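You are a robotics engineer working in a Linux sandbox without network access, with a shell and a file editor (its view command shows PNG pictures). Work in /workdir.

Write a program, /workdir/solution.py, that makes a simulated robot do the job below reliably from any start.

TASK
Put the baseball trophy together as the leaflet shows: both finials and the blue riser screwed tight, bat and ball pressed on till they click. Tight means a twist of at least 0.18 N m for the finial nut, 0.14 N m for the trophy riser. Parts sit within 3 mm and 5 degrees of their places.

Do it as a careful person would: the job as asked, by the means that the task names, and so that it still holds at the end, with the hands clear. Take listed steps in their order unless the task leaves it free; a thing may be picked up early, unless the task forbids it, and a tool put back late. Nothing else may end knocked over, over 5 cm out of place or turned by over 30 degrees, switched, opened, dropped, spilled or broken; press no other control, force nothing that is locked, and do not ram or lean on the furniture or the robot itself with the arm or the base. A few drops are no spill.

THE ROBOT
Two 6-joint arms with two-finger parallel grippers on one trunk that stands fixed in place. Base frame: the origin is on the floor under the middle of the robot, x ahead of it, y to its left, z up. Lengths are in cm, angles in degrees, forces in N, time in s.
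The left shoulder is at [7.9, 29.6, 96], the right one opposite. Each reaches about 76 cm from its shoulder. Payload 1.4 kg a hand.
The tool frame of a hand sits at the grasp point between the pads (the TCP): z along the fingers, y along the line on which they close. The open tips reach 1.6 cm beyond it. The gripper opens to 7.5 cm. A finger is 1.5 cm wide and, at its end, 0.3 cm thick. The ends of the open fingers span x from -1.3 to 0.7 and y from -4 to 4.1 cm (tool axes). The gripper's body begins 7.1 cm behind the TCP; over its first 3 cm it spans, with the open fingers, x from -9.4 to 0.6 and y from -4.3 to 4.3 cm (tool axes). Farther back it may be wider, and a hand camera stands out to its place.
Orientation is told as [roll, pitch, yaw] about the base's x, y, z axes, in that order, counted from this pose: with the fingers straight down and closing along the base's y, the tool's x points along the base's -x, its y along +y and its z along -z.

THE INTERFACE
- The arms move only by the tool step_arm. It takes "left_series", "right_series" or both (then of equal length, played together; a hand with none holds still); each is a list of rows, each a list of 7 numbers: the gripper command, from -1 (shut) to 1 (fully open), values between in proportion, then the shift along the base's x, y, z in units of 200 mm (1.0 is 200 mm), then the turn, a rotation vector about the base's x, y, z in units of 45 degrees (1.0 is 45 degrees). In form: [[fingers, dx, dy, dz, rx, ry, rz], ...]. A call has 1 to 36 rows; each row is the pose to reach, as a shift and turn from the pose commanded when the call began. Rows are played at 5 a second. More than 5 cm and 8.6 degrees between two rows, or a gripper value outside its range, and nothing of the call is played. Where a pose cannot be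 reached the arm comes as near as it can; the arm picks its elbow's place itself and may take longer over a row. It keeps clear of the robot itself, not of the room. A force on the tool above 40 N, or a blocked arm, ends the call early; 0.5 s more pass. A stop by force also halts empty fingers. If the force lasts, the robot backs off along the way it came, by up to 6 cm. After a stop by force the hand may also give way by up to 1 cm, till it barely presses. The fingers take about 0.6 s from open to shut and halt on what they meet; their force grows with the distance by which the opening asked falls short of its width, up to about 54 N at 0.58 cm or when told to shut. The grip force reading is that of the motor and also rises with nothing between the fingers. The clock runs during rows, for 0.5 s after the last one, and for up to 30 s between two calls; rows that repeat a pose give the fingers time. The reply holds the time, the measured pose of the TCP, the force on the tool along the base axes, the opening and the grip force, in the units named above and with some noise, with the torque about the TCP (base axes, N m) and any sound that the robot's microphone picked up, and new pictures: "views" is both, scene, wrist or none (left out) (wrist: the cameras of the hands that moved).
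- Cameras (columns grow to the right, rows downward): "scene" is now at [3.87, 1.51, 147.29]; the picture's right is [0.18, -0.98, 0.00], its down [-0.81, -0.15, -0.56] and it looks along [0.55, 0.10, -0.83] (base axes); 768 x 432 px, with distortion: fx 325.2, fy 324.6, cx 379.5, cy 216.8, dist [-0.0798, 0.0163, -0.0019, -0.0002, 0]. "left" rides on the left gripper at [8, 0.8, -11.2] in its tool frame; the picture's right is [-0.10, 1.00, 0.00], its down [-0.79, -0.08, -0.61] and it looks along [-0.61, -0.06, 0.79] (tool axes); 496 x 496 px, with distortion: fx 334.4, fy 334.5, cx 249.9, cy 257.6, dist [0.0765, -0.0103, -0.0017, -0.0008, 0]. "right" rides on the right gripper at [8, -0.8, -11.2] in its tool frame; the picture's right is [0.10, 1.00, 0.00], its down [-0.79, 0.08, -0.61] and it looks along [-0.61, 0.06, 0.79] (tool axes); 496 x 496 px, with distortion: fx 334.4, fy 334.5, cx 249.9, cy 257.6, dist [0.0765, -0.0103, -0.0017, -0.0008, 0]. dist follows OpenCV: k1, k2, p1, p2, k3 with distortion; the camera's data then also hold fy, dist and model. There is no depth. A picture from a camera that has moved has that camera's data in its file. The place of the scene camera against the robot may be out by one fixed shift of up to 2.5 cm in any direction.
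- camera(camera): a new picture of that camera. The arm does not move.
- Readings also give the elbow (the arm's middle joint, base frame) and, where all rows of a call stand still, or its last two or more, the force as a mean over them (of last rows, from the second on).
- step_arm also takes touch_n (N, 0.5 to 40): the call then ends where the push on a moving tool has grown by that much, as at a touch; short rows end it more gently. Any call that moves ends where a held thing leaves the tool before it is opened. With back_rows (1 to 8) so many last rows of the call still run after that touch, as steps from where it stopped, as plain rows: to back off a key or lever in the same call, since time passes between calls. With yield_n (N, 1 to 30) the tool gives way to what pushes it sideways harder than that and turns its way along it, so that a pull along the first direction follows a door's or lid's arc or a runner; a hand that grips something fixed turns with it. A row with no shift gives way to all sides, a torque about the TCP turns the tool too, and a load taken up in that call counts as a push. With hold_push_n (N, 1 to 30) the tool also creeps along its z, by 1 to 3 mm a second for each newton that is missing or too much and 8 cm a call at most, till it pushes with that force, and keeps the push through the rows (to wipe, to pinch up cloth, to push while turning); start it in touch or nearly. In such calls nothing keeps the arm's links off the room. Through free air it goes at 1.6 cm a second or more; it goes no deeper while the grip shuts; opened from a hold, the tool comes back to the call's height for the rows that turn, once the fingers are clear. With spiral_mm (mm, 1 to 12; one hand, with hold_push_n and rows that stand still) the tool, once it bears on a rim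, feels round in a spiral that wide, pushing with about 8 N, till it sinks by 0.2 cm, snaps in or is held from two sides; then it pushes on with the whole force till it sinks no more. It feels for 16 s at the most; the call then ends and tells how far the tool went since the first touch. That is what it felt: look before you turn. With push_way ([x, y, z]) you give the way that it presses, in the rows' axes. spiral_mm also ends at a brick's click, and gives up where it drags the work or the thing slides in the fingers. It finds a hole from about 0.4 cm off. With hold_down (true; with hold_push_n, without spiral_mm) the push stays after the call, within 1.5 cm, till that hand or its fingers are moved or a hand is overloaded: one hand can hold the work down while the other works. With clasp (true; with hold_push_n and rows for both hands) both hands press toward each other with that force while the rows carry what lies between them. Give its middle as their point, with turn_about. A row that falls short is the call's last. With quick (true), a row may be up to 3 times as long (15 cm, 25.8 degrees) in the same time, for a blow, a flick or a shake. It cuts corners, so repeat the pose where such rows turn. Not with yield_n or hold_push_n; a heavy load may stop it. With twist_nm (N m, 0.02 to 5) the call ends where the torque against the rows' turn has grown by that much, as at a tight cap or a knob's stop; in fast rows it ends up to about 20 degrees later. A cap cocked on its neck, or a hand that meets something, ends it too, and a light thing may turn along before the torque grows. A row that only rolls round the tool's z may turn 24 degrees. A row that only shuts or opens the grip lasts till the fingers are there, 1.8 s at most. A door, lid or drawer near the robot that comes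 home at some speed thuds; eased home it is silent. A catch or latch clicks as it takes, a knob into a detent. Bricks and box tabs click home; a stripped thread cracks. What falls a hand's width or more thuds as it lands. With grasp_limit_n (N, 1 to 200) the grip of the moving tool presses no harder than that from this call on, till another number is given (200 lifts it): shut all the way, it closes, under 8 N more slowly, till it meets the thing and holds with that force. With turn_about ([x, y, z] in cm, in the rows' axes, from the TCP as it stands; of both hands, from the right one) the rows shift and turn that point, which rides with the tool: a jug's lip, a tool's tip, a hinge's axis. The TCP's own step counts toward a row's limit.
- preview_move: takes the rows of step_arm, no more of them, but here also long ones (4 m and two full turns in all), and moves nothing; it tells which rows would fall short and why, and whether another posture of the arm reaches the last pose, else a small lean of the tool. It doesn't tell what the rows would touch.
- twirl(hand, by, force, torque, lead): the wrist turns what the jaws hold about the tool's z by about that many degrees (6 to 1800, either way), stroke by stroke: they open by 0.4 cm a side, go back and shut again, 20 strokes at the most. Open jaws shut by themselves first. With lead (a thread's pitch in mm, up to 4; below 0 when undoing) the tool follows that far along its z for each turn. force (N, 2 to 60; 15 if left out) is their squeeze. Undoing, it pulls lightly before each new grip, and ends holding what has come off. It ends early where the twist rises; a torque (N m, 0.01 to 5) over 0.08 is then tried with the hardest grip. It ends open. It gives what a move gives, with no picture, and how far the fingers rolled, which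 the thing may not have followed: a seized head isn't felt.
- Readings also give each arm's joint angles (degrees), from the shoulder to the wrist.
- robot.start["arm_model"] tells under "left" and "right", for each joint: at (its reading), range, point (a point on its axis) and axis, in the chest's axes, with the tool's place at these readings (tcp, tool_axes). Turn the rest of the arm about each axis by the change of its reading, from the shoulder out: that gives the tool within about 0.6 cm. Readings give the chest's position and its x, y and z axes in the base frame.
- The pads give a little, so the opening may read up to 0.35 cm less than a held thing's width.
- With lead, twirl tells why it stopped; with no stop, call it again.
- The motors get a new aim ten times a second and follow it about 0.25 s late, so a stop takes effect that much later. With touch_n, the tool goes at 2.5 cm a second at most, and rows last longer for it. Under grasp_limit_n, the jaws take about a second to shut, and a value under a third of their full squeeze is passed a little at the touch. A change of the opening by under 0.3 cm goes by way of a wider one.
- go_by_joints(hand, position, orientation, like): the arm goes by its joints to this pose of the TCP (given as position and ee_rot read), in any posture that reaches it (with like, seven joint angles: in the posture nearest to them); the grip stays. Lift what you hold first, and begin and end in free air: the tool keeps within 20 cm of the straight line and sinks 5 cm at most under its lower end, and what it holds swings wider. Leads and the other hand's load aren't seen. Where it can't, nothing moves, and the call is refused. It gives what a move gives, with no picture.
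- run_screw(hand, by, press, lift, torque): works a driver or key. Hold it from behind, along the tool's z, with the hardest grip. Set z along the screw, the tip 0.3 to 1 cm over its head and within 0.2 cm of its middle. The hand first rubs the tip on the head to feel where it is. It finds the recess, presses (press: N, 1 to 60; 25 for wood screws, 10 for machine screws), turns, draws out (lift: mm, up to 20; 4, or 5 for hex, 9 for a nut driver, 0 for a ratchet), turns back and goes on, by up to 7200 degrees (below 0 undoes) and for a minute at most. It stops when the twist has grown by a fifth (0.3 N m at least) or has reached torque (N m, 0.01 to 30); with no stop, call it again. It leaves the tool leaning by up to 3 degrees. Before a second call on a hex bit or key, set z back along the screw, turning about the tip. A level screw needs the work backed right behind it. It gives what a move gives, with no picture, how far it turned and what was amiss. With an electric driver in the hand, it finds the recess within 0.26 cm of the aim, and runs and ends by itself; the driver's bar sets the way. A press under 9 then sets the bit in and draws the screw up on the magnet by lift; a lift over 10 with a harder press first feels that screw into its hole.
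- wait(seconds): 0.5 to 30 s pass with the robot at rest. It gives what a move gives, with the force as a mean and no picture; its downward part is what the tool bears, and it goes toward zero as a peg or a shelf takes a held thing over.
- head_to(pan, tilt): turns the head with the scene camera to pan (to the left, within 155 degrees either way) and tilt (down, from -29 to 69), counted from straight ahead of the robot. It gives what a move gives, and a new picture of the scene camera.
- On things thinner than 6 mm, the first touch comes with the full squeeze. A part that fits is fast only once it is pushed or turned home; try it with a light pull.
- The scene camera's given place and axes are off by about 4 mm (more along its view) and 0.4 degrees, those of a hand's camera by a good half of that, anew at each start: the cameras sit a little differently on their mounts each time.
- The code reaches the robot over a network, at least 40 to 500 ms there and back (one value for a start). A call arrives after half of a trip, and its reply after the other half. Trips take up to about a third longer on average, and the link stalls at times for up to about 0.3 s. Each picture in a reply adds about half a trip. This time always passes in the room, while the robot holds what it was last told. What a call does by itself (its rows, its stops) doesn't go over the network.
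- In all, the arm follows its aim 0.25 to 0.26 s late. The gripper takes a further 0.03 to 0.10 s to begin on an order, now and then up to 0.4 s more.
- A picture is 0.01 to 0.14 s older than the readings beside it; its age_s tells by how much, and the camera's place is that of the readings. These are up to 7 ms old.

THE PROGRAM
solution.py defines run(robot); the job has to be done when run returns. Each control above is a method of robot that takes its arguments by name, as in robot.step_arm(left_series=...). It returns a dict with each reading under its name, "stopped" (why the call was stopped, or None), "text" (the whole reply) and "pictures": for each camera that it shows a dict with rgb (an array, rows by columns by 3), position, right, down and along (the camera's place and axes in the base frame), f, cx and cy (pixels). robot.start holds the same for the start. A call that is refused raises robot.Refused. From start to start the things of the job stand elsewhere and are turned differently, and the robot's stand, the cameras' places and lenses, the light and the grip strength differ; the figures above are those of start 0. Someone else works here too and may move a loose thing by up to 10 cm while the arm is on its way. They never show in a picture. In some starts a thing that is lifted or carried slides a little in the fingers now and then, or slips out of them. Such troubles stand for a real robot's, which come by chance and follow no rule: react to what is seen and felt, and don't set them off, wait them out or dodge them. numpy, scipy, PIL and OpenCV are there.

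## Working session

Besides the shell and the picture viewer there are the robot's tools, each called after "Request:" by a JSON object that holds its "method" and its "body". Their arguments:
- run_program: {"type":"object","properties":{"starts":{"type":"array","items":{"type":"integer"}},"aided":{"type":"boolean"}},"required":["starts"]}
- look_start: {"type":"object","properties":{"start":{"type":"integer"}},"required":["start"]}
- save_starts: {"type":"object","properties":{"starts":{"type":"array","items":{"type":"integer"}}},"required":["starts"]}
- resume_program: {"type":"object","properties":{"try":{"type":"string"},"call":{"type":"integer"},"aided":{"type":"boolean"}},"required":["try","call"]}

Start 0 reads:
clock: 0.0
left_position: [32.25, 23.35, 96.55]
left_ee_rot: [0.8, -0.6, -0.6]
left_force: [-0.2, -0.5, 0.2]
left_moment: [0.0, 0.01, 0.01]
left_grip_width: 7.51
left_gripper_force: 0.2
left_joint angles: [12.8, 8.7, 0.0, 98.4, 72.5, 90.9, 12.2]
left_elbow: [12.0, 28.75, 122.01]
right_position: [28.35, -43.58, 100.52]
right_ee_rot: [-0.5, 0.3, -0.6]
right_force: [-0.3, -0.1, 0.1]
right_moment: [-0.01, 0.02, 0.01]
right_grip_width: 7.51
right_gripper_force: 0.0
right_joint angles: [-26.6, 6.4, 0.0, 92.2, 81.4, 90.6, -26.0]
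right_elbow: [10.42, -32.25, 121.98]
chest position: [0.0, 0.01, 95.99]
chest axes: [[1.0, -0.0002, 0.0], [0.0002, 1.0, 0.0], [0.0, 0.0, 1.0]]
head pan, tilt: [10.1, 55.8]
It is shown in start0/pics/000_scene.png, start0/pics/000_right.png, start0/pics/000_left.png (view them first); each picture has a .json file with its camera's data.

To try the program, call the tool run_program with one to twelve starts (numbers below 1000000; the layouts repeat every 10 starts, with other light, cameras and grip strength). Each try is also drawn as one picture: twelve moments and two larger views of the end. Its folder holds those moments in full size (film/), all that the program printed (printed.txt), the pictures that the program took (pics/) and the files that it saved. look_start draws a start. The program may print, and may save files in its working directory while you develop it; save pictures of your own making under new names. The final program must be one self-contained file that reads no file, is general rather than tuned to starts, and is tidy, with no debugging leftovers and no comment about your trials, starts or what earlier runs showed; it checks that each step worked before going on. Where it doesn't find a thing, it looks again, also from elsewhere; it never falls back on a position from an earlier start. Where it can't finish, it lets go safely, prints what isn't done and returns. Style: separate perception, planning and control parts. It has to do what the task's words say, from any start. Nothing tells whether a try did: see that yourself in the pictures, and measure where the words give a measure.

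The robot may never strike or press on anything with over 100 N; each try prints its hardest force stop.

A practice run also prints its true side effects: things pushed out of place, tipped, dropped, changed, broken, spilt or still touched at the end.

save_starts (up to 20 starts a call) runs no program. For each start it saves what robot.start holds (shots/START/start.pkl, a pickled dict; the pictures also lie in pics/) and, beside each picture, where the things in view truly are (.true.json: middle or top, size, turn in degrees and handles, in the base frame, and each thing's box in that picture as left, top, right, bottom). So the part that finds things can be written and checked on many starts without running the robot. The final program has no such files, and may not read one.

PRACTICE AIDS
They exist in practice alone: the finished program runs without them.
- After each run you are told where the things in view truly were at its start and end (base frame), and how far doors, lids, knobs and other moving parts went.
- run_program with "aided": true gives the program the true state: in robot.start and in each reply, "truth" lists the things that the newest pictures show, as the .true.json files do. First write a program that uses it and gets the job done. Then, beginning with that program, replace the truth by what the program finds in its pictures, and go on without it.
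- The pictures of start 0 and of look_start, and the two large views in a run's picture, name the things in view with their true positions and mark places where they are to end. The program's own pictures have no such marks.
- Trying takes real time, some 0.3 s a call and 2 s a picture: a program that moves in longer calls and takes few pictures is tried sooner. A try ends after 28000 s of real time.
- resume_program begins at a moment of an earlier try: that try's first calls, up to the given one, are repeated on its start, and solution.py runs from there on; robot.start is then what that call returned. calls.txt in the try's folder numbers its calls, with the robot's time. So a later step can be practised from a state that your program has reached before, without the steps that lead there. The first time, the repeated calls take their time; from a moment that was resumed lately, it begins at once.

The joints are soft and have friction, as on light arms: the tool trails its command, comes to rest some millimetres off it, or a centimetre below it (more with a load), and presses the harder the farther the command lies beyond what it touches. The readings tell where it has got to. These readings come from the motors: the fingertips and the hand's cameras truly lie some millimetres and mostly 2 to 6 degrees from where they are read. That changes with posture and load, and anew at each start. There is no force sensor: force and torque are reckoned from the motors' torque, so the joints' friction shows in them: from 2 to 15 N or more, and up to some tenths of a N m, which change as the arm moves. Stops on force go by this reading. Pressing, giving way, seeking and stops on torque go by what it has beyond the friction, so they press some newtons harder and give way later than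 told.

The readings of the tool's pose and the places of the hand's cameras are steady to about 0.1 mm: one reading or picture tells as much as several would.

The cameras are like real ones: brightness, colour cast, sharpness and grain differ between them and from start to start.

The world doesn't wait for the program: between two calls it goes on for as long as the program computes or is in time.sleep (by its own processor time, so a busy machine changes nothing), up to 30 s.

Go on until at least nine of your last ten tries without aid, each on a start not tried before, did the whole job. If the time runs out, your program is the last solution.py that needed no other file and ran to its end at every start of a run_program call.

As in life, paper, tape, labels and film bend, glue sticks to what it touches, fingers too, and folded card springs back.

```bash
cd /workdir; ls -laR . | head -50; for f in start0/pics/*.json; do echo $f; cat $f; echo; done; nproc; free -g; python3 -c "import cv2, scipy, numpy; print(cv2.__version__, scipy.__version__, numpy.__version__)"; pip list 2>/dev/null
```

```text
.:
total 16
drwxr-xr-x  4 agent agent 4096 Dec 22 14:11 .
drwxr-xr-x 22 root  root  4096 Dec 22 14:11 ..
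drwxr-xr-x  2 agent agent 4096 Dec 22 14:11 pics
drwxr-xr-x  3 agent agent 4096 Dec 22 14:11 start0

./pics:
total 8
drwxr-xr-x 2 agent agent 4096 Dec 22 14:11 .
drwxr-xr-x 4 agent agent 4096 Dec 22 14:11 ..

./start0:
total 12
drwxr-xr-x 3 agent agent 4096 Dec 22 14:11 .
drwxr-xr-x 4 agent agent 4096 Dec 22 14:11 ..
drwxr-xr-x 2 agent agent 4096 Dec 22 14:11 pics

./start0/pics:
total 928
drwxr-xr-x 2 agent agent   4096 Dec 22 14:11 .
drwxr-xr-x 3 agent agent   4096 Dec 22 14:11 ..
-rw-r--r-- 1 agent agent    274 Jan  1  1970 000_left.json
-rw-r--r-- 1 agent agent 270051 Jan  1  1970 000_left.png
-rw-r--r-- 1 agent agent    277 Jan  1  1970 000_right.json
-rw-r--r-- 1 agent agent 254456 Jan  1  1970 000_right.png
-rw-r--r-- 1 agent agent    273 Jan  1  1970 000_scene.json
-rw-r--r-- 1 agent agent 398719 Jan  1  1970 000_scene.png
start0/pics/000_left.json
{"position": [24.17, 24.14, 107.6], "right": [0.1087, 0.994, 0.0148], "down": [0.7796, -0.0945, 0.619], "along": [0.6167, -0.0558, -0.7852], "f": 334.4, "cx": 249.9, "cy": 257.6, "fy": 334.5, "dist": [0.0765, -0.0103, -0.0017, -0.0008, 0], "model": "radial", "age_s": 0.033}
start0/pics/000_right.json
{"position": [20.35, -44.08, 111.75], "right": [-0.0852, 0.9963, -0.0093], "down": [0.7911, 0.0734, 0.6072], "along": [0.6057, 0.0444, -0.7944], "f": 334.4, "cx": 249.9, "cy": 257.6, "fy": 334.5, "dist": [0.0765, -0.0103, -0.0017, -0.0008, 0], "model": "radial", "age_s": 0.05}
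start0/pics/000_scene.json
{"position": [3.87, 1.51, 147.29], "right": [0.1757, -0.9844, 0.0], "down": [-0.8142, -0.1453, -0.5622], "along": [0.5534, 0.0988, -0.827], "f": 325.2, "cx": 379.5, "cy": 216.8, "fy": 324.6, "dist": [-0.0798, 0.0163, -0.0019, -0.0002, 0], "model": "radial", "age_s": 0.028}
2
               total        used        free      shared  buff/cache   available
Mem:               3           0           3           0           0           3
Swap:              0           0           0
4.12.0 1.16.1 2.3.5
```

View /workdir/start0/pics/000_scene.png

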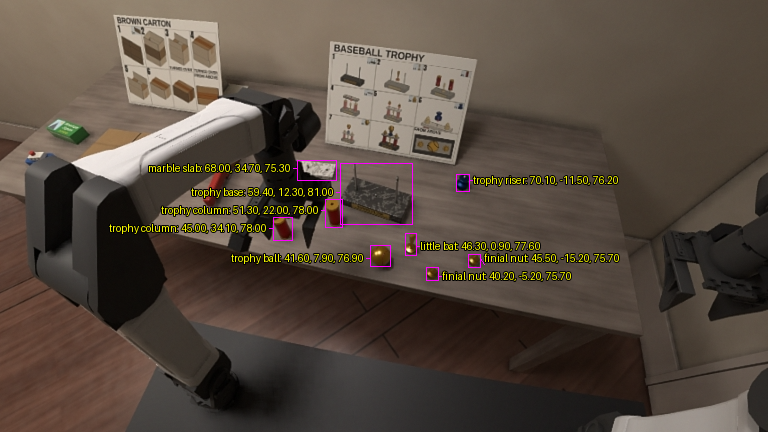

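View /workdir/start0/pics/000_right.png

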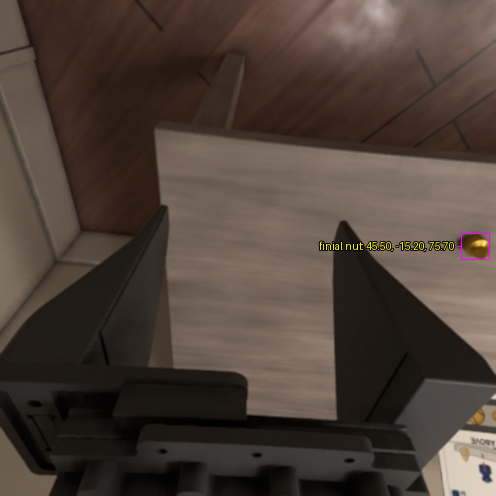

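View /workdir/start0/pics/000_left.png

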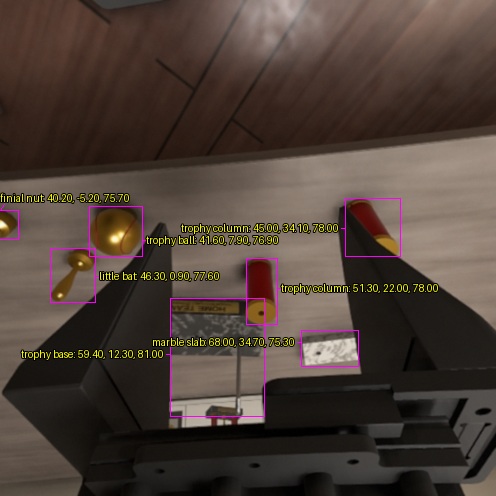

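Request:
{"method": "save_starts", "body": {"starts": [0,1,2,3,4,5,6,7,8,9,10,11,12,13,14,15,16,17,18,19]}}

```text
shots/0: start.pkl, pics/000_scene.true.json, pics/000_right.true.json, pics/000_left.true.json
shots/1: start.pkl, pics/000_scene.true.json, pics/000_right.true.json, pics/000_left.true.json
shots/2: start.pkl, pics/000_scene.true.json, pics/000_right.true.json, pics/000_left.true.json
shots/3: start.pkl, pics/000_scene.true.json, pics/000_right.true.json, pics/000_left.true.json
shots/4: start.pkl, pics/000_scene.true.json, pics/000_right.true.json, pics/000_left.true.json
shots/5: start.pkl, pics/000_scene.true.json, pics/000_right.true.json, pics/000_left.true.json
shots/6: start.pkl, pics/000_scene.true.json, pics/000_right.true.json, pics/000_left.true.json
shots/7: start.pkl, pics/000_scene.true.json, pics/000_right.true.json, pics/000_left.true.json
shots/8: start.pkl, pics/000_scene.true.json, pics/000_right.true.json, pics/000_left.true.json
shots/9: start.pkl, pics/000_scene.true.json, pics/000_right.true.json, pics/000_left.true.json
shots/10: start.pkl, pics/000_scene.true.json, pics/000_right.true.json, pics/000_left.true.json
shots/11: start.pkl, pics/000_scene.true.json, pics/000_right.true.json, pics/000_left.true.json
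shots/12: start.pkl, pics/000_scene.true.json, pics/000_right.true.json, pics/000_left.true.json
shots/13: start.pkl, pics/000_scene.true.json, pics/000_right.true.json, pics/000_left.true.json
shots/14: start.pkl, pics/000_scene.true.json, pics/000_right.true.json, pics/000_left.true.json
shots/15: start.pkl, pics/000_scene.true.json, pics/000_right.true.json, pics/000_left.true.json
shots/16: start.pkl, pics/000_scene.true.json, pics/000_right.true.json, pics/000_left.true.json
shots/17: start.pkl, pics/000_scene.true.json, pics/000_right.true.json, pics/000_left.true.json
shots/18: start.pkl, pics/000_scene.true.json, pics/000_right.true.json, pics/000_left.true.json
shots/19: start.pkl, pics/000_scene.true.json, pics/000_right.true.json, pics/000_left.true.json
```

Request:
{"method": "look_start", "body": {"start": 1}}

```text
clock: 0.0
left_position: [29.11, 41.81, 96.87]
left_ee_rot: [-0.1, 0.4, 0.8]
left_force: [0.8, 0.4, 0.8]
left_moment: [-0.02, 0.03, 0.0]
left_grip_width: 7.47
left_gripper_force: 0.0
left_joint angles: [-23.4, 6.4, 0.0, 100.5, 73.6, 90.1, -22.6]
left_elbow: [10.58, 32.26, 122.16]
right_position: [29.18, -16.06, 100.33]
right_ee_rot: [0.8, 0.2, 0.6]
right_force: [-0.3, 0.0, 0.0]
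right_moment: [0.0, 0.01, -0.02]
right_grip_width: 7.5
right_gripper_force: 0.0
right_joint angles: [26.5, 8.1, 0.0, 90.7, 81.1, 89.2, 25.9]
right_elbow: [11.16, -27.49, 121.98]
chest position: [-0.0, -0.0, 96.01]
chest axes: [[1.0, -0.0002, 0.0], [0.0002, 1.0, 0.0], [0.0, 0.0, 1.0]]
head pan, tilt: [-19.2, 65.9]
pictures: runs/002_start1/pics/000_scene.png, runs/002_start1/pics/000_right.png, runs/002_start1/pics/000_left.png
```

```bash
cd /workdir; ls -R shots/0 runs; cat shots/0/pics/000_scene.true.json; echo; python3 -c "
import pickle
d=pickle.load(open('shots/0/start.pkl','rb'))
for k,v in d.items():
    if k=='pictures':
        for c,p in v.items(): print(c,{a:(b if a!='rgb' else b.shape) for a,b in p.items()})
    else: print(k,':',repr(v))
"
```

```text
runs:
002_start1

runs/002_start1:
pics

runs/002_start1/pics:
000_left.json
000_left.png
000_right.json
000_right.png
000_scene.json
000_scene.png

shots/0:
pics
start.pkl

shots/0/pics:
000_left.json
000_left.png
000_left.true.json
000_right.json
000_right.png
000_right.true.json
000_scene.json
000_scene.png
000_scene.true.json
{"time_s": 0.0, "things": [{"name": "trophy base", "centre": [59.4, 12.3, 81.0], "size": [18.0, 8.5, 13.9], "yaw": -102.0, "tilt": 0, "foot_top_z": [74.0, 87.9], "box": [340, 163, 412, 224]}, {"name": "trophy column", "centre": [45.0, 34.1, 78.0], "size": [3.4, 3.4, 8.0], "yaw": -166.0, "tilt": 0, "foot_top_z": [74.0, 82.0], "box": [273, 217, 292, 240]}, {"name": "trophy column", "centre": [51.3, 22.0, 78.0], "size": [3.4, 3.4, 8.0], "yaw": 153.0, "tilt": 0, "foot_top_z": [74.0, 82.0], "box": [325, 199, 342, 227]}, {"name": "marble slab", "centre": [68.0, 34.7, 75.3], "size": [16.0, 5.2, 2.6], "yaw": -88.0, "tilt": 0, "foot_top_z": [74.0, 76.6], "box": [297, 160, 336, 180]}, {"name":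 "little bat", "centre": [46.3, 0.9, 77.6], "size": [2.8, 2.8, 7.2], "yaw": 12.0, "tilt": 0, "foot_top_z": [74.0, 81.2], "box": [405, 233, 416, 255]}, {"name": "finial nut", "centre": [40.2, -5.2, 75.7], "size": [2.6, 2.6, 3.5], "yaw": -127.0, "tilt": 0, "foot_top_z": [74.0, 77.5], "box": [426, 267, 438, 280]}, {"name": "finial nut", "centre": [45.5, -15.2, 75.7], "size": [2.6, 2.6, 3.5], "yaw": -163.0, "tilt": 0, "foot_top_z": [74.0, 77.5], "box": [468, 254, 480, 267]}, {"name": "trophy riser", "centre": [70.1, -11.5, 76.2], "size": [3.6, 3.6, 4.4], "yaw": -113.0, "tilt": 0, "foot_top_z": [74.0, 78.4], "box": [456, 174, 469, 191]}, {"name": "trophy ball", "centre": [41.6, 7.9, 76.9], "size": [5.0, 4.9, 5.8], "yaw": 23.0, "tilt": 0, "foot_top_z": [74.0, 79.8], "box": [370, 245, 390, 266]}]}
stopped : None
text : 'clock: 0.0\nleft_position: [32.25, 23.35, 96.55]\nleft_ee_rot: [0.8, -0.6, -0.6]\nleft_force: [-0.2, -0.5, 0.2]\nleft_moment: [0.0, 0.01, 0.01]\nleft_grip_width: 7.51\nleft_gripper_force: 0.2\nleft_joint angles: [12.8, 8.7, 0.0, 98.4, 72.5, 90.9, 12.2]\nleft_elbow: [12.0, 28.75, 122.01]\nright_position: [28.35, -43.58, 100.52]\nright_ee_rot: [-0.5, 0.3, -0.6]\nright_force: [-0.3, -0.1, 0.1]\nright_moment: [-0.01, 0.02, 0.01]\nright_grip_width: 7.51\nright_gripper_force: 0.0\nright_joint angles: [-26.6, 6.4, 0.0, 92.2, 81.4, 90.6, -26.0]\nright_elbow: [10.42, -32.25, 121.98]\nchest position: [0.0, 0.01, 95.99]\nchest axes: [[1.0, -0.0002, 0.0], [0.0002, 1.0, 0.0], [0.0, 0.0, 1.0]]\nhead pan, tilt: [10.1, 55.8]'
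clock : 0.0
left_position : [32.25, 23.35, 96.55]
left_ee_rot : [0.8, -0.6, -0.6]
left_force : [-0.2, -0.5, 0.2]
left_moment : [0.0, 0.01, 0.01]
left_grip_width : 7.51
left_gripper_force : 0.2
left_joint angles : [12.8, 8.7, 0.0, 98.4, 72.5, 90.9, 12.2]
left_elbow : [12.0, 28.75, 122.01]
right_position : [28.35, -43.58, 100.52]
right_ee_rot : [-0.5, 0.3, -0.6]
right_force : [-0.3, -0.1, 0.1]
right_moment : [-0.01, 0.02, 0.01]
right_grip_width : 7.51
right_gripper_force : 0.0
right_joint angles : [-26.6, 6.4, 0.0, 92.2, 81.4, 90.6, -26.0]
right_elbow : [10.42, -32.25, 121.98]
chest position : [0.0, 0.01, 95.99]
chest axes : [[1.0, -0.0002, 0.0], [0.0002, 1.0, 0.0], [0.0, 0.0, 1.0]]
head pan, tilt : [10.1, 55.8]
scene {'position': array([  3.87,   1.51, 147.29]), 'right': array([ 0.1757, -0.9844,  0.    ]), 'down': array([-0.8142, -0.1453, -0.5622]), 'along': array([ 0.5534,  0.0988, -0.827 ]), 'f': 325.2, 'cx': 379.5, 'cy': 216.8, 'fy': 324.6, 'dist': array([-0.0798,  0.0163, -0.0019, -0.0002,  0.    ]), 'model': 'radial', 'age_s': 0.028, 'rgb': (432, 768, 3)}
right {'position': array([ 20.35, -44.08, 111.75]), 'right': array([-0.0852,  0.9963, -0.0093]), 'down': array([0.7911, 0.0734, 0.6072]), 'along': array([ 0.6057,  0.0444, -0.7944]), 'f': 334.4, 'cx': 249.9, 'cy': 257.6, 'fy': 334.5, 'dist': array([ 0.0765, -0.0103, -0.0017, -0.0008,  0.    ]), 'model': 'radial', 'age_s': 0.05, 'rgb': (496, 496, 3)}
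left {'position': array([ 24.17,  24.14, 107.6 ]), 'right': array([0.1087, 0.994 , 0.0148]), 'down': array([ 0.7796, -0.0945,  0.619 ]), 'along': array([ 0.6167, -0.0558, -0.7852]), 'f': 334.4, 'cx': 249.9, 'cy': 257.6, 'fy': 334.5, 'dist': array([ 0.0765, -0.0103, -0.0017, -0.0008,  0.    ]), 'model': 'radial', 'age_s': 0.033, 'rgb': (496, 496, 3)}
arm_model : {'left': {'at': [12.81, 8.71, 0.0, 98.36, 72.52, 90.94, 12.24], 'range': [[-148.0, 173.0], [-88.0, 118.0], [0.0, 0.0], [2.0, 175.0], [-88.0, 88.0], [2.0, 178.0], [-118.0, 118.0]], 'point': [[6.0, 30.0, -4.09], [7.95, 29.55, 0.0], [7.95, 29.55, 0.0], [11.85, 28.67, 26.1], [36.41, 23.09, 24.64], [40.31, 22.2, 17.26], [36.49, 23.13, 13.71]], 'axis': [[0.0, 0.0, -1.0], [0.2216, 0.9751, 0.0], [0.0, 0.0, 0.0], [0.2216, 0.9751, 0.0], [0.2216, 0.9751, 0.0], [0.9751, -0.2216, 0.007], [-0.0105, -0.0145, 0.9998]], 'slides': [False, False, False, False, False, False, False], 'tcp': [32.23, 23.36, 0.56], 'tool_axes': [[-0.9999, 0.0099, -0.0103], [0.0097, 0.9998, 0.0146], [0.0105, 0.0145, -0.9998]]}, 'right': {'at': [-26.62, 6.35, 0.0, 92.23, 81.44, 90.59, -25.99], 'range': [[-148.0, 173.0], [-88.0, 118.0], [0.0, 0.0], [2.0, 175.0], [-88.0, 88.0], [2.0, 178.0], [-118.0, 118.0]], 'point': [[6.0, -30.0, -4.09], [7.79, -30.89, 0.0], [7.79, -30.89, 0.0], [10.4, -32.2, 26.24], [32.86, -43.46, 28.51], [36.39, -45.23, 21.11], [32.84, -43.49, 17.58]], 'axis': [[0.0, 0.0, 1.0], [0.448, 0.894, 0.0], [0.0, 0.0, 0.0], [0.448, 0.894, 0.0], [0.448, 0.894, 0.0], [-0.894, 0.448, 0.0004], [-0.005, -0.0091, -0.9999]], 'slides': [False, False, False, False, False, False, False], 'tcp': [28.37, -43.56, 4.51], 'tool_axes': [[-0.9999, 0.0109, 0.0049], [0.0109, 0.9999, -0.0091], [-0.005, -0.0091, -0.9999]]}}
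```

View /workdir/runs/002_start1/pics/000_scene.png

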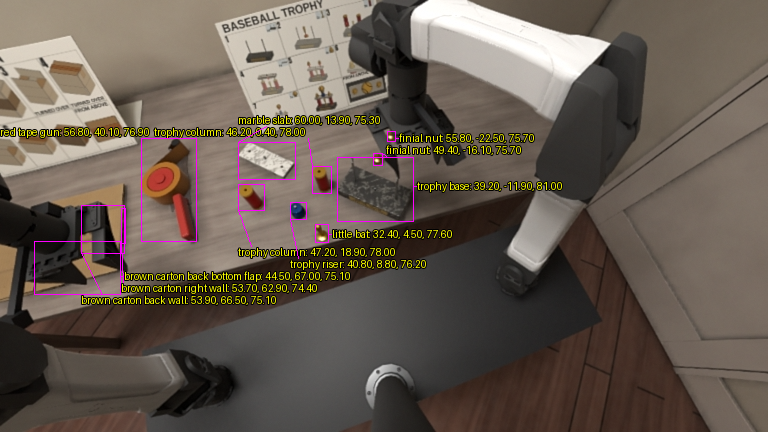

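```bash
cd /workdir; mkdir -p tools view; python3 -c "
import json,pickle
for s in range(20):
    d=pickle.load(open(f'shots/{s}/start.pkl','rb'))
    print('START',s,d['left_position'],d['right_position'],d['head pan, tilt'],d['chest position'], d['pictures']['scene']['position'], d['pictures']['scene']['f'],d['pictures']['left']['f'])
    seen={}
    for c in ['scene','left','right']:
        t=json.load(open(f'shots/{s}/pics/000_{c}.true.json'))
        for th in t['things']:
            seen[(th['name'],tuple(th['centre']))]=th
    if s<12:
      for k,th in sorted(seen.items()):
        if 'carton' in k[0]: continue
        print('   ',th['name'],th['centre'],th['size'],th['yaw'],th['foot_top_z'],{a:b for a,b in th.items() if a not in ('name','centre','size','yaw','foot_top_z','box','tilt')})
"
python3 -c "
import cv2,numpy as np
ims=[cv2.imread(f'/workdir/shots/{s}/pics/000_scene.png') for s in range(10)]
cv2.imwrite('/workdir/view/a.png',np.vstack([np.hstack(ims[i:i+2]) for i in (0,2,4)]))
cv2.imwrite('/workdir/view/b.png',np.vstack([np.hstack(ims[i:i+2]) for i in (6,8)]))
"
```

```text
START 0 [32.25, 23.35, 96.55] [28.35, -43.58, 100.52] [10.1, 55.8] [0.0, 0.01, 95.99] [  3.87   1.51 147.29] 325.2 334.4
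    finial nut [40.2, -5.2, 75.7] [2.6, 2.6, 3.5] -127.0 [74.0, 77.5] {}
    finial nut [45.5, -15.2, 75.7] [2.6, 2.6, 3.5] -163.0 [74.0, 77.5] {}
    little bat [46.3, 0.9, 77.6] [2.8, 2.8, 7.2] 12.0 [74.0, 81.2] {}
    marble slab [68.0, 34.7, 75.3] [16.0, 5.2, 2.6] -88.0 [74.0, 76.6] {}
    trophy ball [41.6, 7.9, 76.9] [5.0, 4.9, 5.8] 23.0 [74.0, 79.8] {}
    trophy base [59.4, 12.3, 81.0] [18.0, 8.5, 13.9] -102.0 [74.0, 87.9] {}
    trophy column [45.0, 34.1, 78.0] [3.4, 3.4, 8.0] -166.0 [74.0, 82.0] {}
    trophy column [51.3, 22.0, 78.0] [3.4, 3.4, 8.0] 153.0 [74.0, 82.0] {}
    trophy riser [70.1, -11.5, 76.2] [3.6, 3.6, 4.4] -113.0 [74.0, 78.4] {}
START 1 [29.11, 41.81, 96.87] [29.18, -16.06, 100.33] [-19.2, 65.9] [-0.0, -0.0, 96.01] [  2.04  -2.32 145.92] 304.0 334.4
    finial nut [49.4, -16.1, 75.7] [2.6, 2.6, 3.5] 46.0 [74.0, 77.5] {}
    finial nut [55.8, -22.5, 75.7] [2.6, 2.6, 3.5] -157.0 [74.0, 77.5] {}
    little bat [32.4, 4.5, 77.6] [2.8, 2.8, 7.2] -156.0 [74.0, 81.2] {}
    marble slab [60.0, 13.9, 75.3] [16.0, 5.2, 2.6] 43.0 [74.0, 76.6] {}
    red tape gun [56.8, 40.1, 76.9] [30.7, 12.5, 5.8] 7.0 [74.0, 79.8] {'handles': [[47.7, 37.3, 76.9]]}
    trophy base [39.2, -11.9, 81.0] [18.0, 8.5, 13.9] -135.0 [74.0, 87.9] {}
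    trophy column [46.2, 0.4, 78.0] [3.4, 3.4, 8.0] 140.0 [74.0, 82.0] {}
    trophy column [47.2, 18.9, 78.0] [3.4, 3.4, 8.0] 130.0 [74.0, 82.0] {}
    trophy riser [40.8, 8.8, 76.2] [3.6, 3.6, 4.4] -168.0 [74.0, 78.4] {}
START 2 [31.79, 23.76, 101.18] [29.9, -39.36, 96.52] [24.0, 60.5] [-0.02, 0.01, 95.98] [  2.61   3.21 146.61] 344.8 334.4
    finial nut [47.2, 0.1, 75.7] [2.6, 2.6, 3.5] -60.0 [74.0, 77.5] {}
    finial nut [63.0, -12.3, 75.7] [2.6, 2.6, 3.5] -106.0 [74.0, 77.5] {}
    little bat [47.6, 32.1, 77.6] [2.8, 2.8, 7.2] 96.0 [74.0, 81.2] {}
    marble slab [61.8, 25.1, 75.3] [16.0, 5.2, 2.6] -147.0 [74.0, 76.6] {}
    trophy ball [51.1, -16.3, 76.9] [5.0, 4.9, 5.8] -98.0 [74.0, 79.8] {}
    trophy base [46.8, 16.6, 81.0] [18.0, 8.5, 13.9] 131.0 [74.0, 87.9] {}
    trophy column [44.6, 38.5, 78.0] [3.4, 3.4, 8.0] -49.0 [74.0, 82.0] {}
    trophy column [52.5, -5.7, 78.0] [3.4, 3.4, 8.0] 10.0 [74.0, 82.0] {}
    trophy riser [39.5, -16.0, 76.2] [3.6, 3.6, 4.4] -20.0 [74.0, 78.4] {}
START 3 [28.24, 43.4, 96.64] [23.98, -48.69, 96.31] [4.7, 51.9] [-0.02, -0.01, 95.99] [  4.5    0.74 147.89] 364.6 334.4
    finial nut [43.8, -11.5, 75.7] [2.6, 2.6, 3.5] -23.0 [74.0, 77.5] {}
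    finial nut [50.9, -19.7, 75.7] [2.6, 2.6, 3.5] -153.0 [74.0, 77.5] {}
    little bat [48.3, -14.5, 77.6] [2.8, 2.8, 7.2] -71.0 [74.0, 81.2] {}
    marble slab [65.5, 25.9, 75.3] [16.0, 5.2, 2.6] -133.0 [74.0, 76.6] {}
    red tape gun [56.8, 47.2, 76.9] [30.7, 12.5, 5.8] 7.0 [74.0, 79.8] {'handles': [[47.7, 44.4, 76.9]]}
    trophy ball [58.2, -22.7, 76.9] [5.0, 4.9, 5.8] -81.0 [74.0, 79.8] {}
    trophy base [44.9, 1.7, 81.0] [18.0, 8.5, 13.9] -133.0 [74.0, 87.9] {}
    trophy column [33.2, 1.9, 78.0] [3.4, 3.4, 8.0] 74.0 [74.0, 82.0] {}
    trophy column [50.0, 15.5, 78.0] [3.4, 3.4, 8.0] 94.0 [74.0, 82.0] {}
    trophy riser [34.4, -15.0, 76.2] [3.6, 3.6, 4.4] -138.0 [74.0, 78.4] {}
START 4 [26.34, 46.24, 98.93] [25.52, -9.81, 100.23] [-10.2, 56.9] [-0.0, 0.0, 95.97] [  3.71  -1.5  147.12] 383.0 334.4
    finial nut [32.2, -0.8, 75.7] [2.6, 2.6, 3.5] -121.0 [74.0, 77.5] {}
    finial nut [37.1, 6.1, 75.7] [2.6, 2.6, 3.5] 67.0 [74.0, 77.5] {}
    little bat [42.3, 13.9, 77.6] [2.8, 2.8, 7.2] -167.0 [74.0, 81.2] {}
    marble slab [74.6, 1.8, 75.3] [16.0, 5.2, 2.6] -7.0 [74.0, 76.6] {}
    trophy ball [41.2, -24.6, 76.9] [5.0, 4.9, 5.8] 138.0 [74.0, 79.8] {}
    trophy base [53.7, -1.7, 81.0] [18.0, 8.5, 13.9] -135.0 [74.0, 87.9] {}
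    trophy column [50.0, 13.7, 78.0] [3.4, 3.4, 8.0] -172.0 [74.0, 82.0] {}
    trophy column [57.1, 14.7, 78.0] [3.4, 3.4, 8.0] 78.0 [74.0, 82.0] {}
    trophy riser [41.3, -32.9, 76.2] [3.6, 3.6, 4.4] -83.0 [74.0, 78.4] {}
START 5 [26.59, 6.85, 96.74] [34.82, -30.11, 96.61] [-12.3, 61.3] [-0.0, -0.01, 96.0] [  2.99  -1.65 146.5 ] 380.0 334.4
    finial nut [30.3, -22.6, 75.7] [2.6, 2.6, 3.5] 17.0 [74.0, 77.5] {}
    finial nut [44.8, -18.3, 75.7] [2.6, 2.6, 3.5] 73.0 [74.0, 77.5] {}
    little bat [44.5, 4.8, 77.6] [2.8, 2.8, 7.2] 21.0 [74.0, 81.2] {}
    marble slab [60.3, 19.0, 75.3] [16.0, 5.2, 2.6] 67.0 [74.0, 76.6] {}
    trophy ball [46.2, -28.9, 76.9] [5.0, 4.9, 5.8] -175.0 [74.0, 79.8] {}
    trophy base [37.2, -7.6, 81.0] [18.0, 8.5, 13.9] -136.0 [74.0, 87.9] {}
    trophy column [34.2, 4.1, 78.0] [3.4, 3.4, 8.0] -110.0 [74.0, 82.0] {}
    trophy column [50.0, 2.2, 78.0] [3.4, 3.4, 8.0] -32.0 [74.0, 82.0] {}
    trophy riser [34.0, -37.7, 76.2] [3.6, 3.6, 4.4] 45.0 [74.0, 78.4] {}
START 6 [31.69, 23.81, 96.51] [29.29, -40.7, 96.24] [22.4, 56.3] [0.0, -0.02, 96.0] [  3.29   3.24 147.22] 402.5 334.4
    finial nut [35.0, 13.9, 75.7] [2.6, 2.6, 3.5] 81.0 [74.0, 77.5] {}
    finial nut [49.0, -16.0, 75.7] [2.6, 2.6, 3.5] 122.0 [74.0, 77.5] {}
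    little bat [42.1, 1.0, 77.6] [2.8, 2.8, 7.2] -45.0 [74.0, 81.2] {}
    marble slab [37.5, 30.7, 75.3] [16.0, 5.2, 2.6] 95.0 [74.0, 76.6] {}
    trophy ball [54.9, -19.9, 76.9] [5.0, 4.9, 5.8] -46.0 [74.0, 79.8] {}
    trophy base [52.8, 15.0, 81.0] [18.0, 8.5, 13.9] -104.0 [74.0, 87.9] {}
    trophy column [37.6, 7.5, 78.0] [3.4, 3.4, 8.0] -30.0 [74.0, 82.0] {}
    trophy column [44.2, 44.7, 78.0] [3.4, 3.4, 8.0] -42.0 [74.0, 82.0] {}
    trophy riser [42.6, -7.4, 76.2] [3.6, 3.6, 4.4] 150.0 [74.0, 78.4] {}
START 7 [26.7, 45.82, 96.14] [30.73, -12.42, 96.55] [-10.6, 55.8] [0.0, 0.01, 96.0] [  3.86  -1.58 147.3 ] 370.1 334.4
    finial nut [45.6, -7.4, 75.7] [2.6, 2.6, 3.5] 118.0 [74.0, 77.5] {}
    finial nut [55.5, -17.8, 75.7] [2.6, 2.6, 3.5] 155.0 [74.0, 77.5] {}
    little bat [40.5, -4.0, 77.6] [2.8, 2.8, 7.2] 16.0 [74.0, 81.2] {}
    marble slab [59.3, 25.7, 75.3] [16.0, 5.2, 2.6] 128.0 [74.0, 76.6] {}
    trophy ball [66.2, -28.5, 76.9] [5.0, 4.9, 5.8] 44.0 [74.0, 79.8] {}
    trophy base [58.9, 4.4, 81.0] [18.0, 8.5, 13.9] -99.0 [74.0, 87.9] {}
    trophy column [40.4, 24.7, 78.0] [3.4, 3.4, 8.0] 17.0 [74.0, 82.0] {}
    trophy column [49.2, 23.0, 78.0] [3.4, 3.4, 8.0] 37.0 [74.0, 82.0] {}
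    trophy riser [44.8, 8.6, 76.2] [3.6, 3.6, 4.4] -177.0 [74.0, 78.4] {}
START 8 [24.23, 48.49, 96.37] [27.8, -43.94, 98.62] [-0.7, 56.2] [0.01, -0.01, 96.0] [ 3.9400e+00 -1.1000e-01  1.4724e+02] 323.6 334.4
    finial nut [58.2, -22.6, 75.7] [2.6, 2.6, 3.5] 144.0 [74.0, 77.5] {}
    finial nut [59.7, -8.0, 75.7] [2.6, 2.6, 3.5] 1.0 [74.0, 77.5] {}
    little bat [42.7, 16.9, 77.6] [2.8, 2.8, 7.2] 98.0 [74.0, 81.2] {}
    marble slab [71.9, 38.5, 75.3] [16.0, 5.2, 2.6] -102.0 [74.0, 76.6] {}
    trophy ball [48.3, -20.7, 76.9] [5.0, 4.9, 5.8] 30.0 [74.0, 79.8] {}
    trophy base [55.8, 13.1, 81.0] [18.0, 8.5, 13.9] -104.0 [74.0, 87.9] {}
    trophy column [52.7, 35.7, 78.0] [3.4, 3.4, 8.0] 6.0 [74.0, 82.0] {}
    trophy column [57.6, 30.5, 78.0] [3.4, 3.4, 8.0] 20.0 [74.0, 82.0] {}
    trophy riser [49.6, -1.5, 76.2] [3.6, 3.6, 4.4] 28.0 [74.0, 78.4] {}
START 9 [25.56, 47.03, 101.25] [27.11, -45.29, 96.3] [2.6, 54.0] [-0.0, -0.01, 95.99] [  4.25   0.4  147.57] 358.7 334.4
    finial nut [43.7, -20.6, 75.7] [2.6, 2.6, 3.5] -83.0 [74.0, 77.5] {}
    finial nut [52.1, -6.1, 75.7] [2.6, 2.6, 3.5] 35.0 [74.0, 77.5] {}
    little bat [42.2, 18.1, 77.6] [2.8, 2.8, 7.2] -123.0 [74.0, 81.2] {}
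    marble slab [54.5, 24.5, 75.3] [16.0, 5.2, 2.6] 63.0 [74.0, 76.6] {}
    trophy ball [50.3, -25.8, 76.9] [5.0, 4.9, 5.8] 139.0 [74.0, 79.8] {}
    trophy base [62.2, 9.1, 81.0] [18.0, 8.5, 13.9] -101.0 [74.0, 87.9] {}
    trophy column [41.7, 26.2, 78.0] [3.4, 3.4, 8.0] 154.0 [74.0, 82.0] {}
    trophy column [43.0, 7.8, 78.0] [3.4, 3.4, 8.0] -172.0 [74.0, 82.0] {}
    trophy riser [55.5, -10.4, 76.2] [3.6, 3.6, 4.4] 18.0 [74.0, 78.4] {}
START 10 [33.4, 21.64, 99.46] [28.01, -43.36, 96.14] [0.9, 55.6] [-0.01, -0.02, 96.01] [4.0200e+00 1.3000e-01 1.4732e+02] 348.2 334.4
    finial nut [40.2, -5.2, 75.7] [2.6, 2.6, 3.5] -127.0 [74.0, 77.5] {}
    finial nut [45.5, -15.2, 75.7] [2.6, 2.6, 3.5] -163.0 [74.0, 77.5] {}
    little bat [46.3, 0.9, 77.6] [2.8, 2.8, 7.2] 12.0 [74.0, 81.2] {}
    marble slab [68.0, 34.7, 75.3] [16.0, 5.2, 2.6] -88.0 [74.0, 76.6] {}
    trophy ball [41.6, 7.9, 76.9] [5.0, 4.9, 5.8] 23.0 [74.0, 79.8] {}
    trophy base [59.4, 12.3, 81.0] [18.0, 8.5, 13.9] -102.0 [74.0, 87.9] {}
    trophy column [45.0, 34.1, 78.0] [3.4, 3.4, 8.0] -166.0 [74.0, 82.0] {}
    trophy column [51.3, 22.0, 78.0] [3.4, 3.4, 8.0] 153.0 [74.0, 82.0] {}
    trophy riser [70.1, -11.5, 76.2] [3.6, 3.6, 4.4] -113.0 [74.0, 78.4] {}
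START 11 [29.26, 41.93, 96.8] [35.24, -22.54, 96.74] [0.0, 59.5] [-0.01, 0.0, 96.0] [  3.44  -0.   146.75] 304.0 334.4
    finial nut [49.4, -16.1, 75.7] [2.6, 2.6, 3.5] 46.0 [74.0, 77.5] {}
    finial nut [55.8, -22.5, 75.7] [2.6, 2.6, 3.5] -157.0 [74.0, 77.5] {}
    little bat [32.4, 4.5, 77.6] [2.8, 2.8, 7.2] -156.0 [74.0, 81.2] {}
    marble slab [60.0, 13.9, 75.3] [16.0, 5.2, 2.6] 43.0 [74.0, 76.6] {}
    red tape gun [56.8, 40.1, 76.9] [30.7, 12.5, 5.8] 7.0 [74.0, 79.8] {'handles': [[47.7, 37.3, 76.9]]}
    trophy ball [61.1, -32.6, 76.9] [5.0, 4.9, 5.8] 73.0 [74.0, 79.8] {}
    trophy base [39.2, -11.9, 81.0] [18.0, 8.5, 13.9] -135.0 [74.0, 87.9] {}
    trophy column [46.2, 0.4, 78.0] [3.4, 3.4, 8.0] 140.0 [74.0, 82.0] {}
    trophy column [47.2, 18.9, 78.0] [3.4, 3.4, 8.0] 130.0 [74.0, 82.0] {}
    trophy riser [40.8, 8.8, 76.2] [3.6, 3.6, 4.4] -168.0 [74.0, 78.4] {}
START 12 [27.9, 28.16, 96.58] [30.01, -39.57, 99.3] [10.6, 58.9] [-0.01, 0.02, 96.0] [  3.41   1.5  146.84] 302.5 334.4
START 13 [28.12, 43.5, 96.5] [23.94, -48.67, 96.36] [-7.4, 60.4] [0.0, 0.01, 96.01] [  3.25  -1.02 146.63] 383.0 334.4
START 14 [29.78, 15.0, 98.7] [24.87, -10.88, 101.76] [-15.0, 58.1] [0.01, -0.0, 95.99] [  3.39  -2.14 146.96] 387.8 334.4
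START 15 [29.27, 40.88, 96.66] [30.15, -25.51, 100.16] [-19.0, 67.5] [-0.01, 0.01, 96.0] [  1.79  -2.19 145.73] 378.0 334.4
START 16 [31.55, 24.04, 98.93] [29.32, -40.73, 96.26] [9.1, 57.6] [-0.0, 0.01, 96.0] [  3.63   1.32 147.02] 359.1 334.4
START 17 [26.66, 45.76, 101.91] [30.26, -13.54, 96.54] [0.9, 55.8] [0.0, -0.02, 96.01] [4.0000e+00 1.4000e-01 1.4729e+02] 331.2 334.4
START 18 [24.39, 48.62, 96.35] [31.09, -11.69, 96.62] [8.1, 54.6] [0.01, 0.0, 95.99] [  4.09   1.23 147.48] 332.0 334.4
START 19 [25.59, 47.35, 96.28] [26.35, -7.0, 96.54] [-0.7, 58.2] [-0.0, 0.0, 96.0] [ 3.6500e+00 -9.0000e-02  1.4694e+02] 346.8 334.4
```

View /workdir/view/a.png

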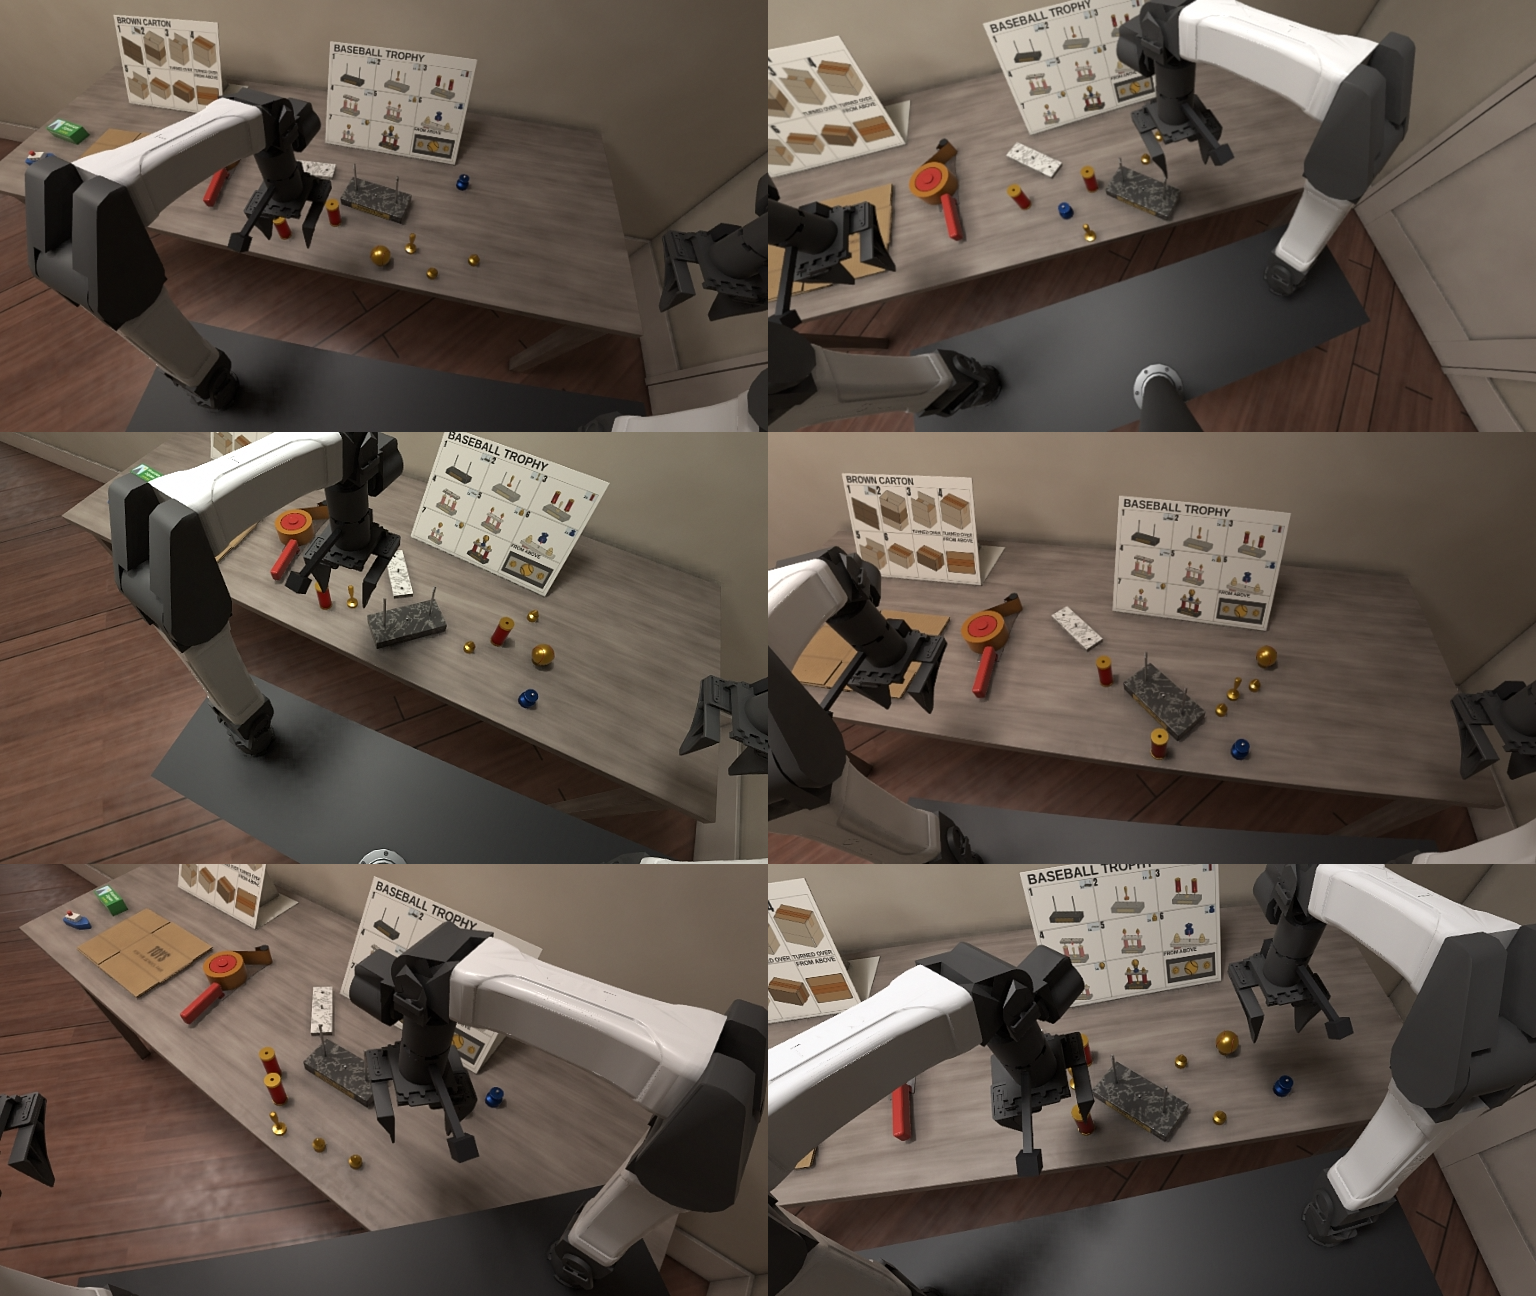

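View /workdir/view/b.png

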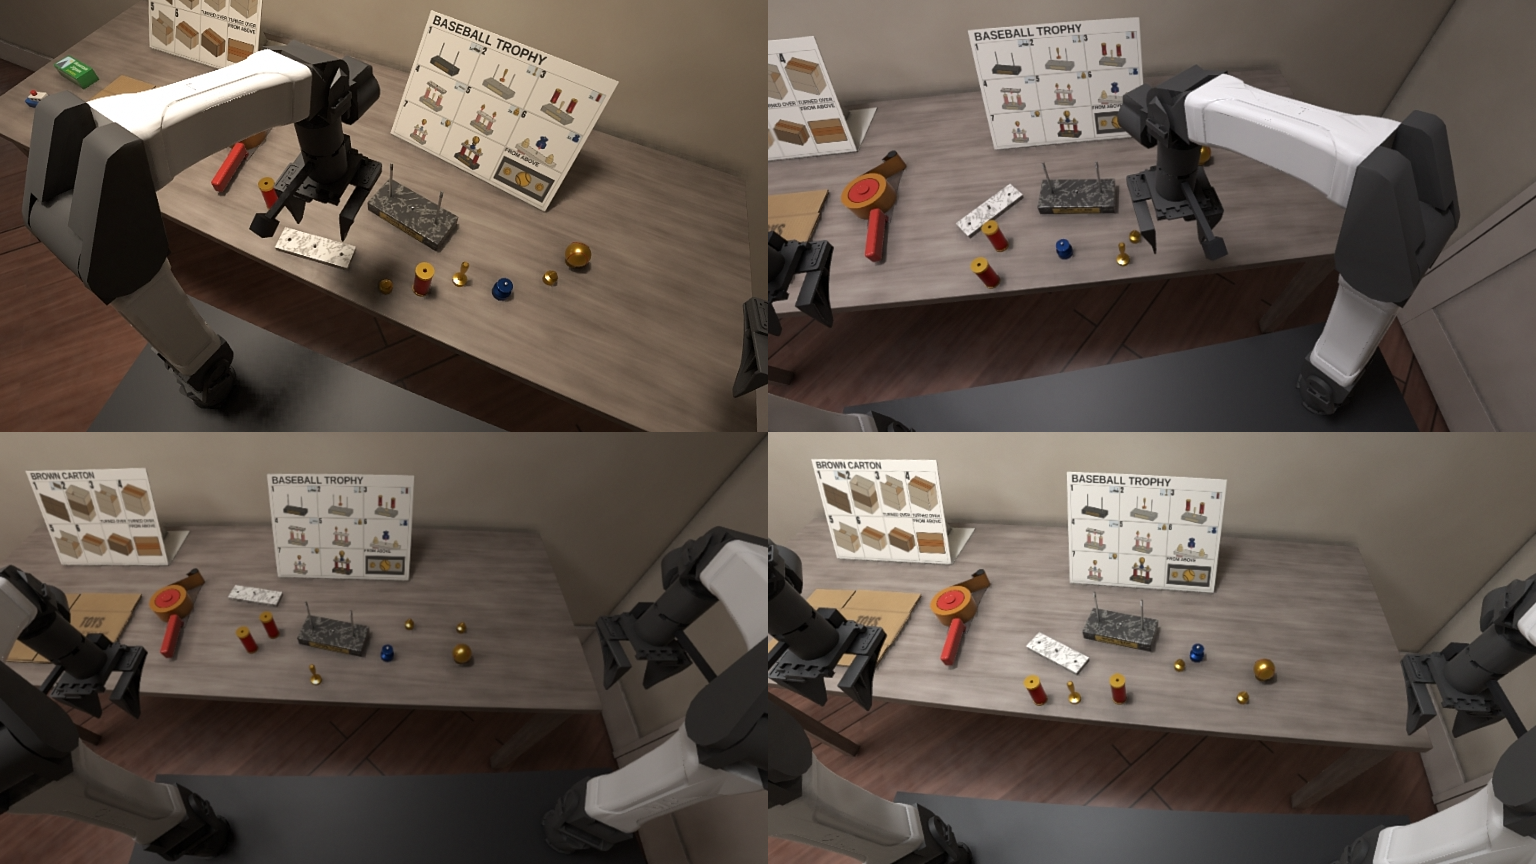

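```bash
cd /workdir; cat > tools/exlib.py <<'EOF'
import numpy as np, cv2, pickle
from scipy.spatial.transform import Rotation as Rot
R0=np.diag([-1.,1,-1])
def rpy(r): return Rot.from_euler('xyz',r,degrees=True).as_matrix()@R0
def torpy(R): return Rot.from_matrix(R@R0).as_euler('xyz',degrees=True)
class Arm:
    def __init__(s,robot,side):
        s.r=robot; s.side=side; s.last=robot.start
        s.p=np.array(robot.start[side+'_position'],float); s.R=rpy(robot.start[side+'_ee_rot']); s.g=1.0
    def rows(s,p,R,step=3.0,ang=7.0,g=None,hold=1):
        if g is not None: s.g=g
        d=np.array(p,float)-s.p; rv=Rot.from_matrix(R@s.R.T).as_rotvec(degrees=True)
        n=int(max(1,np.ceil(np.linalg.norm(d)/step),np.ceil(np.linalg.norm(rv)/ang)))
        rows=[[s.g,*(d*k/n/20),*(rv*k/n/45)] for k in range(1,n+1)]
        return rows+[rows[-1]]*hold
    def go(s,p,R=None,step=3.0,ang=7.0,g=None,hold=1,**kw):
        R=s.R if R is None else R
        rows=s.rows(p,R,step,ang,g,hold)
        r=s.r.step_arm(**{s.side+'_series':[[float(x) for x in w] for w in rows]},**kw)
        s.p=np.array(p,float); s.R=R; s.last=r
        print(s.side,'cmd',np.round(p,2),np.round(torpy(R),1),'got',r[s.side+'_position'],r[s.side+'_ee_rot'],'F',r[s.side+'_force'],'w',r[s.side+'_grip_width'],'stop',r['stopped'])
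        return r
EOF
cat tools/exlib.py > solution.py; cat >> solution.py <<'EOF'
def run(robot):
    print(robot.start['truth'])
    print([a for a in dir(robot) if not a.startswith('_')])
    R=Arm(robot,'right'); L=Arm(robot,'left')
    r=R.go([45,-10,102],rpy([0,-20,20]),views='wrist')
    print(r['text'])
    print({k:v for k,v in r.items() if k not in('pictures','text')})
    r=R.go([62,0,100],rpy([0,-25,10]),views='wrist')
    r=R.go([70,10,98],rpy([0,-25,5]),views='wrist')
    r=R.go([70,0,98],rpy([0,-25,0]),views='wrist')
    r=R.go([70,-10,98],rpy([0,-25,0]),views='wrist')
    r=R.go([70,-8,90],rpy([0,-25,0]),views='wrist')
    r=R.go([70,0,90],rpy([0,-25,0]),views='wrist')
    r=R.go([70,0,98],rpy([0,-25,0]))
    r=R.go([55,9,98],rpy([0,0,0]),views='wrist')
    r=R.go([55,9,92],rpy([0,0,0]),views='both')
    print(r['text'])
EOF
```

```text
(no output)
```

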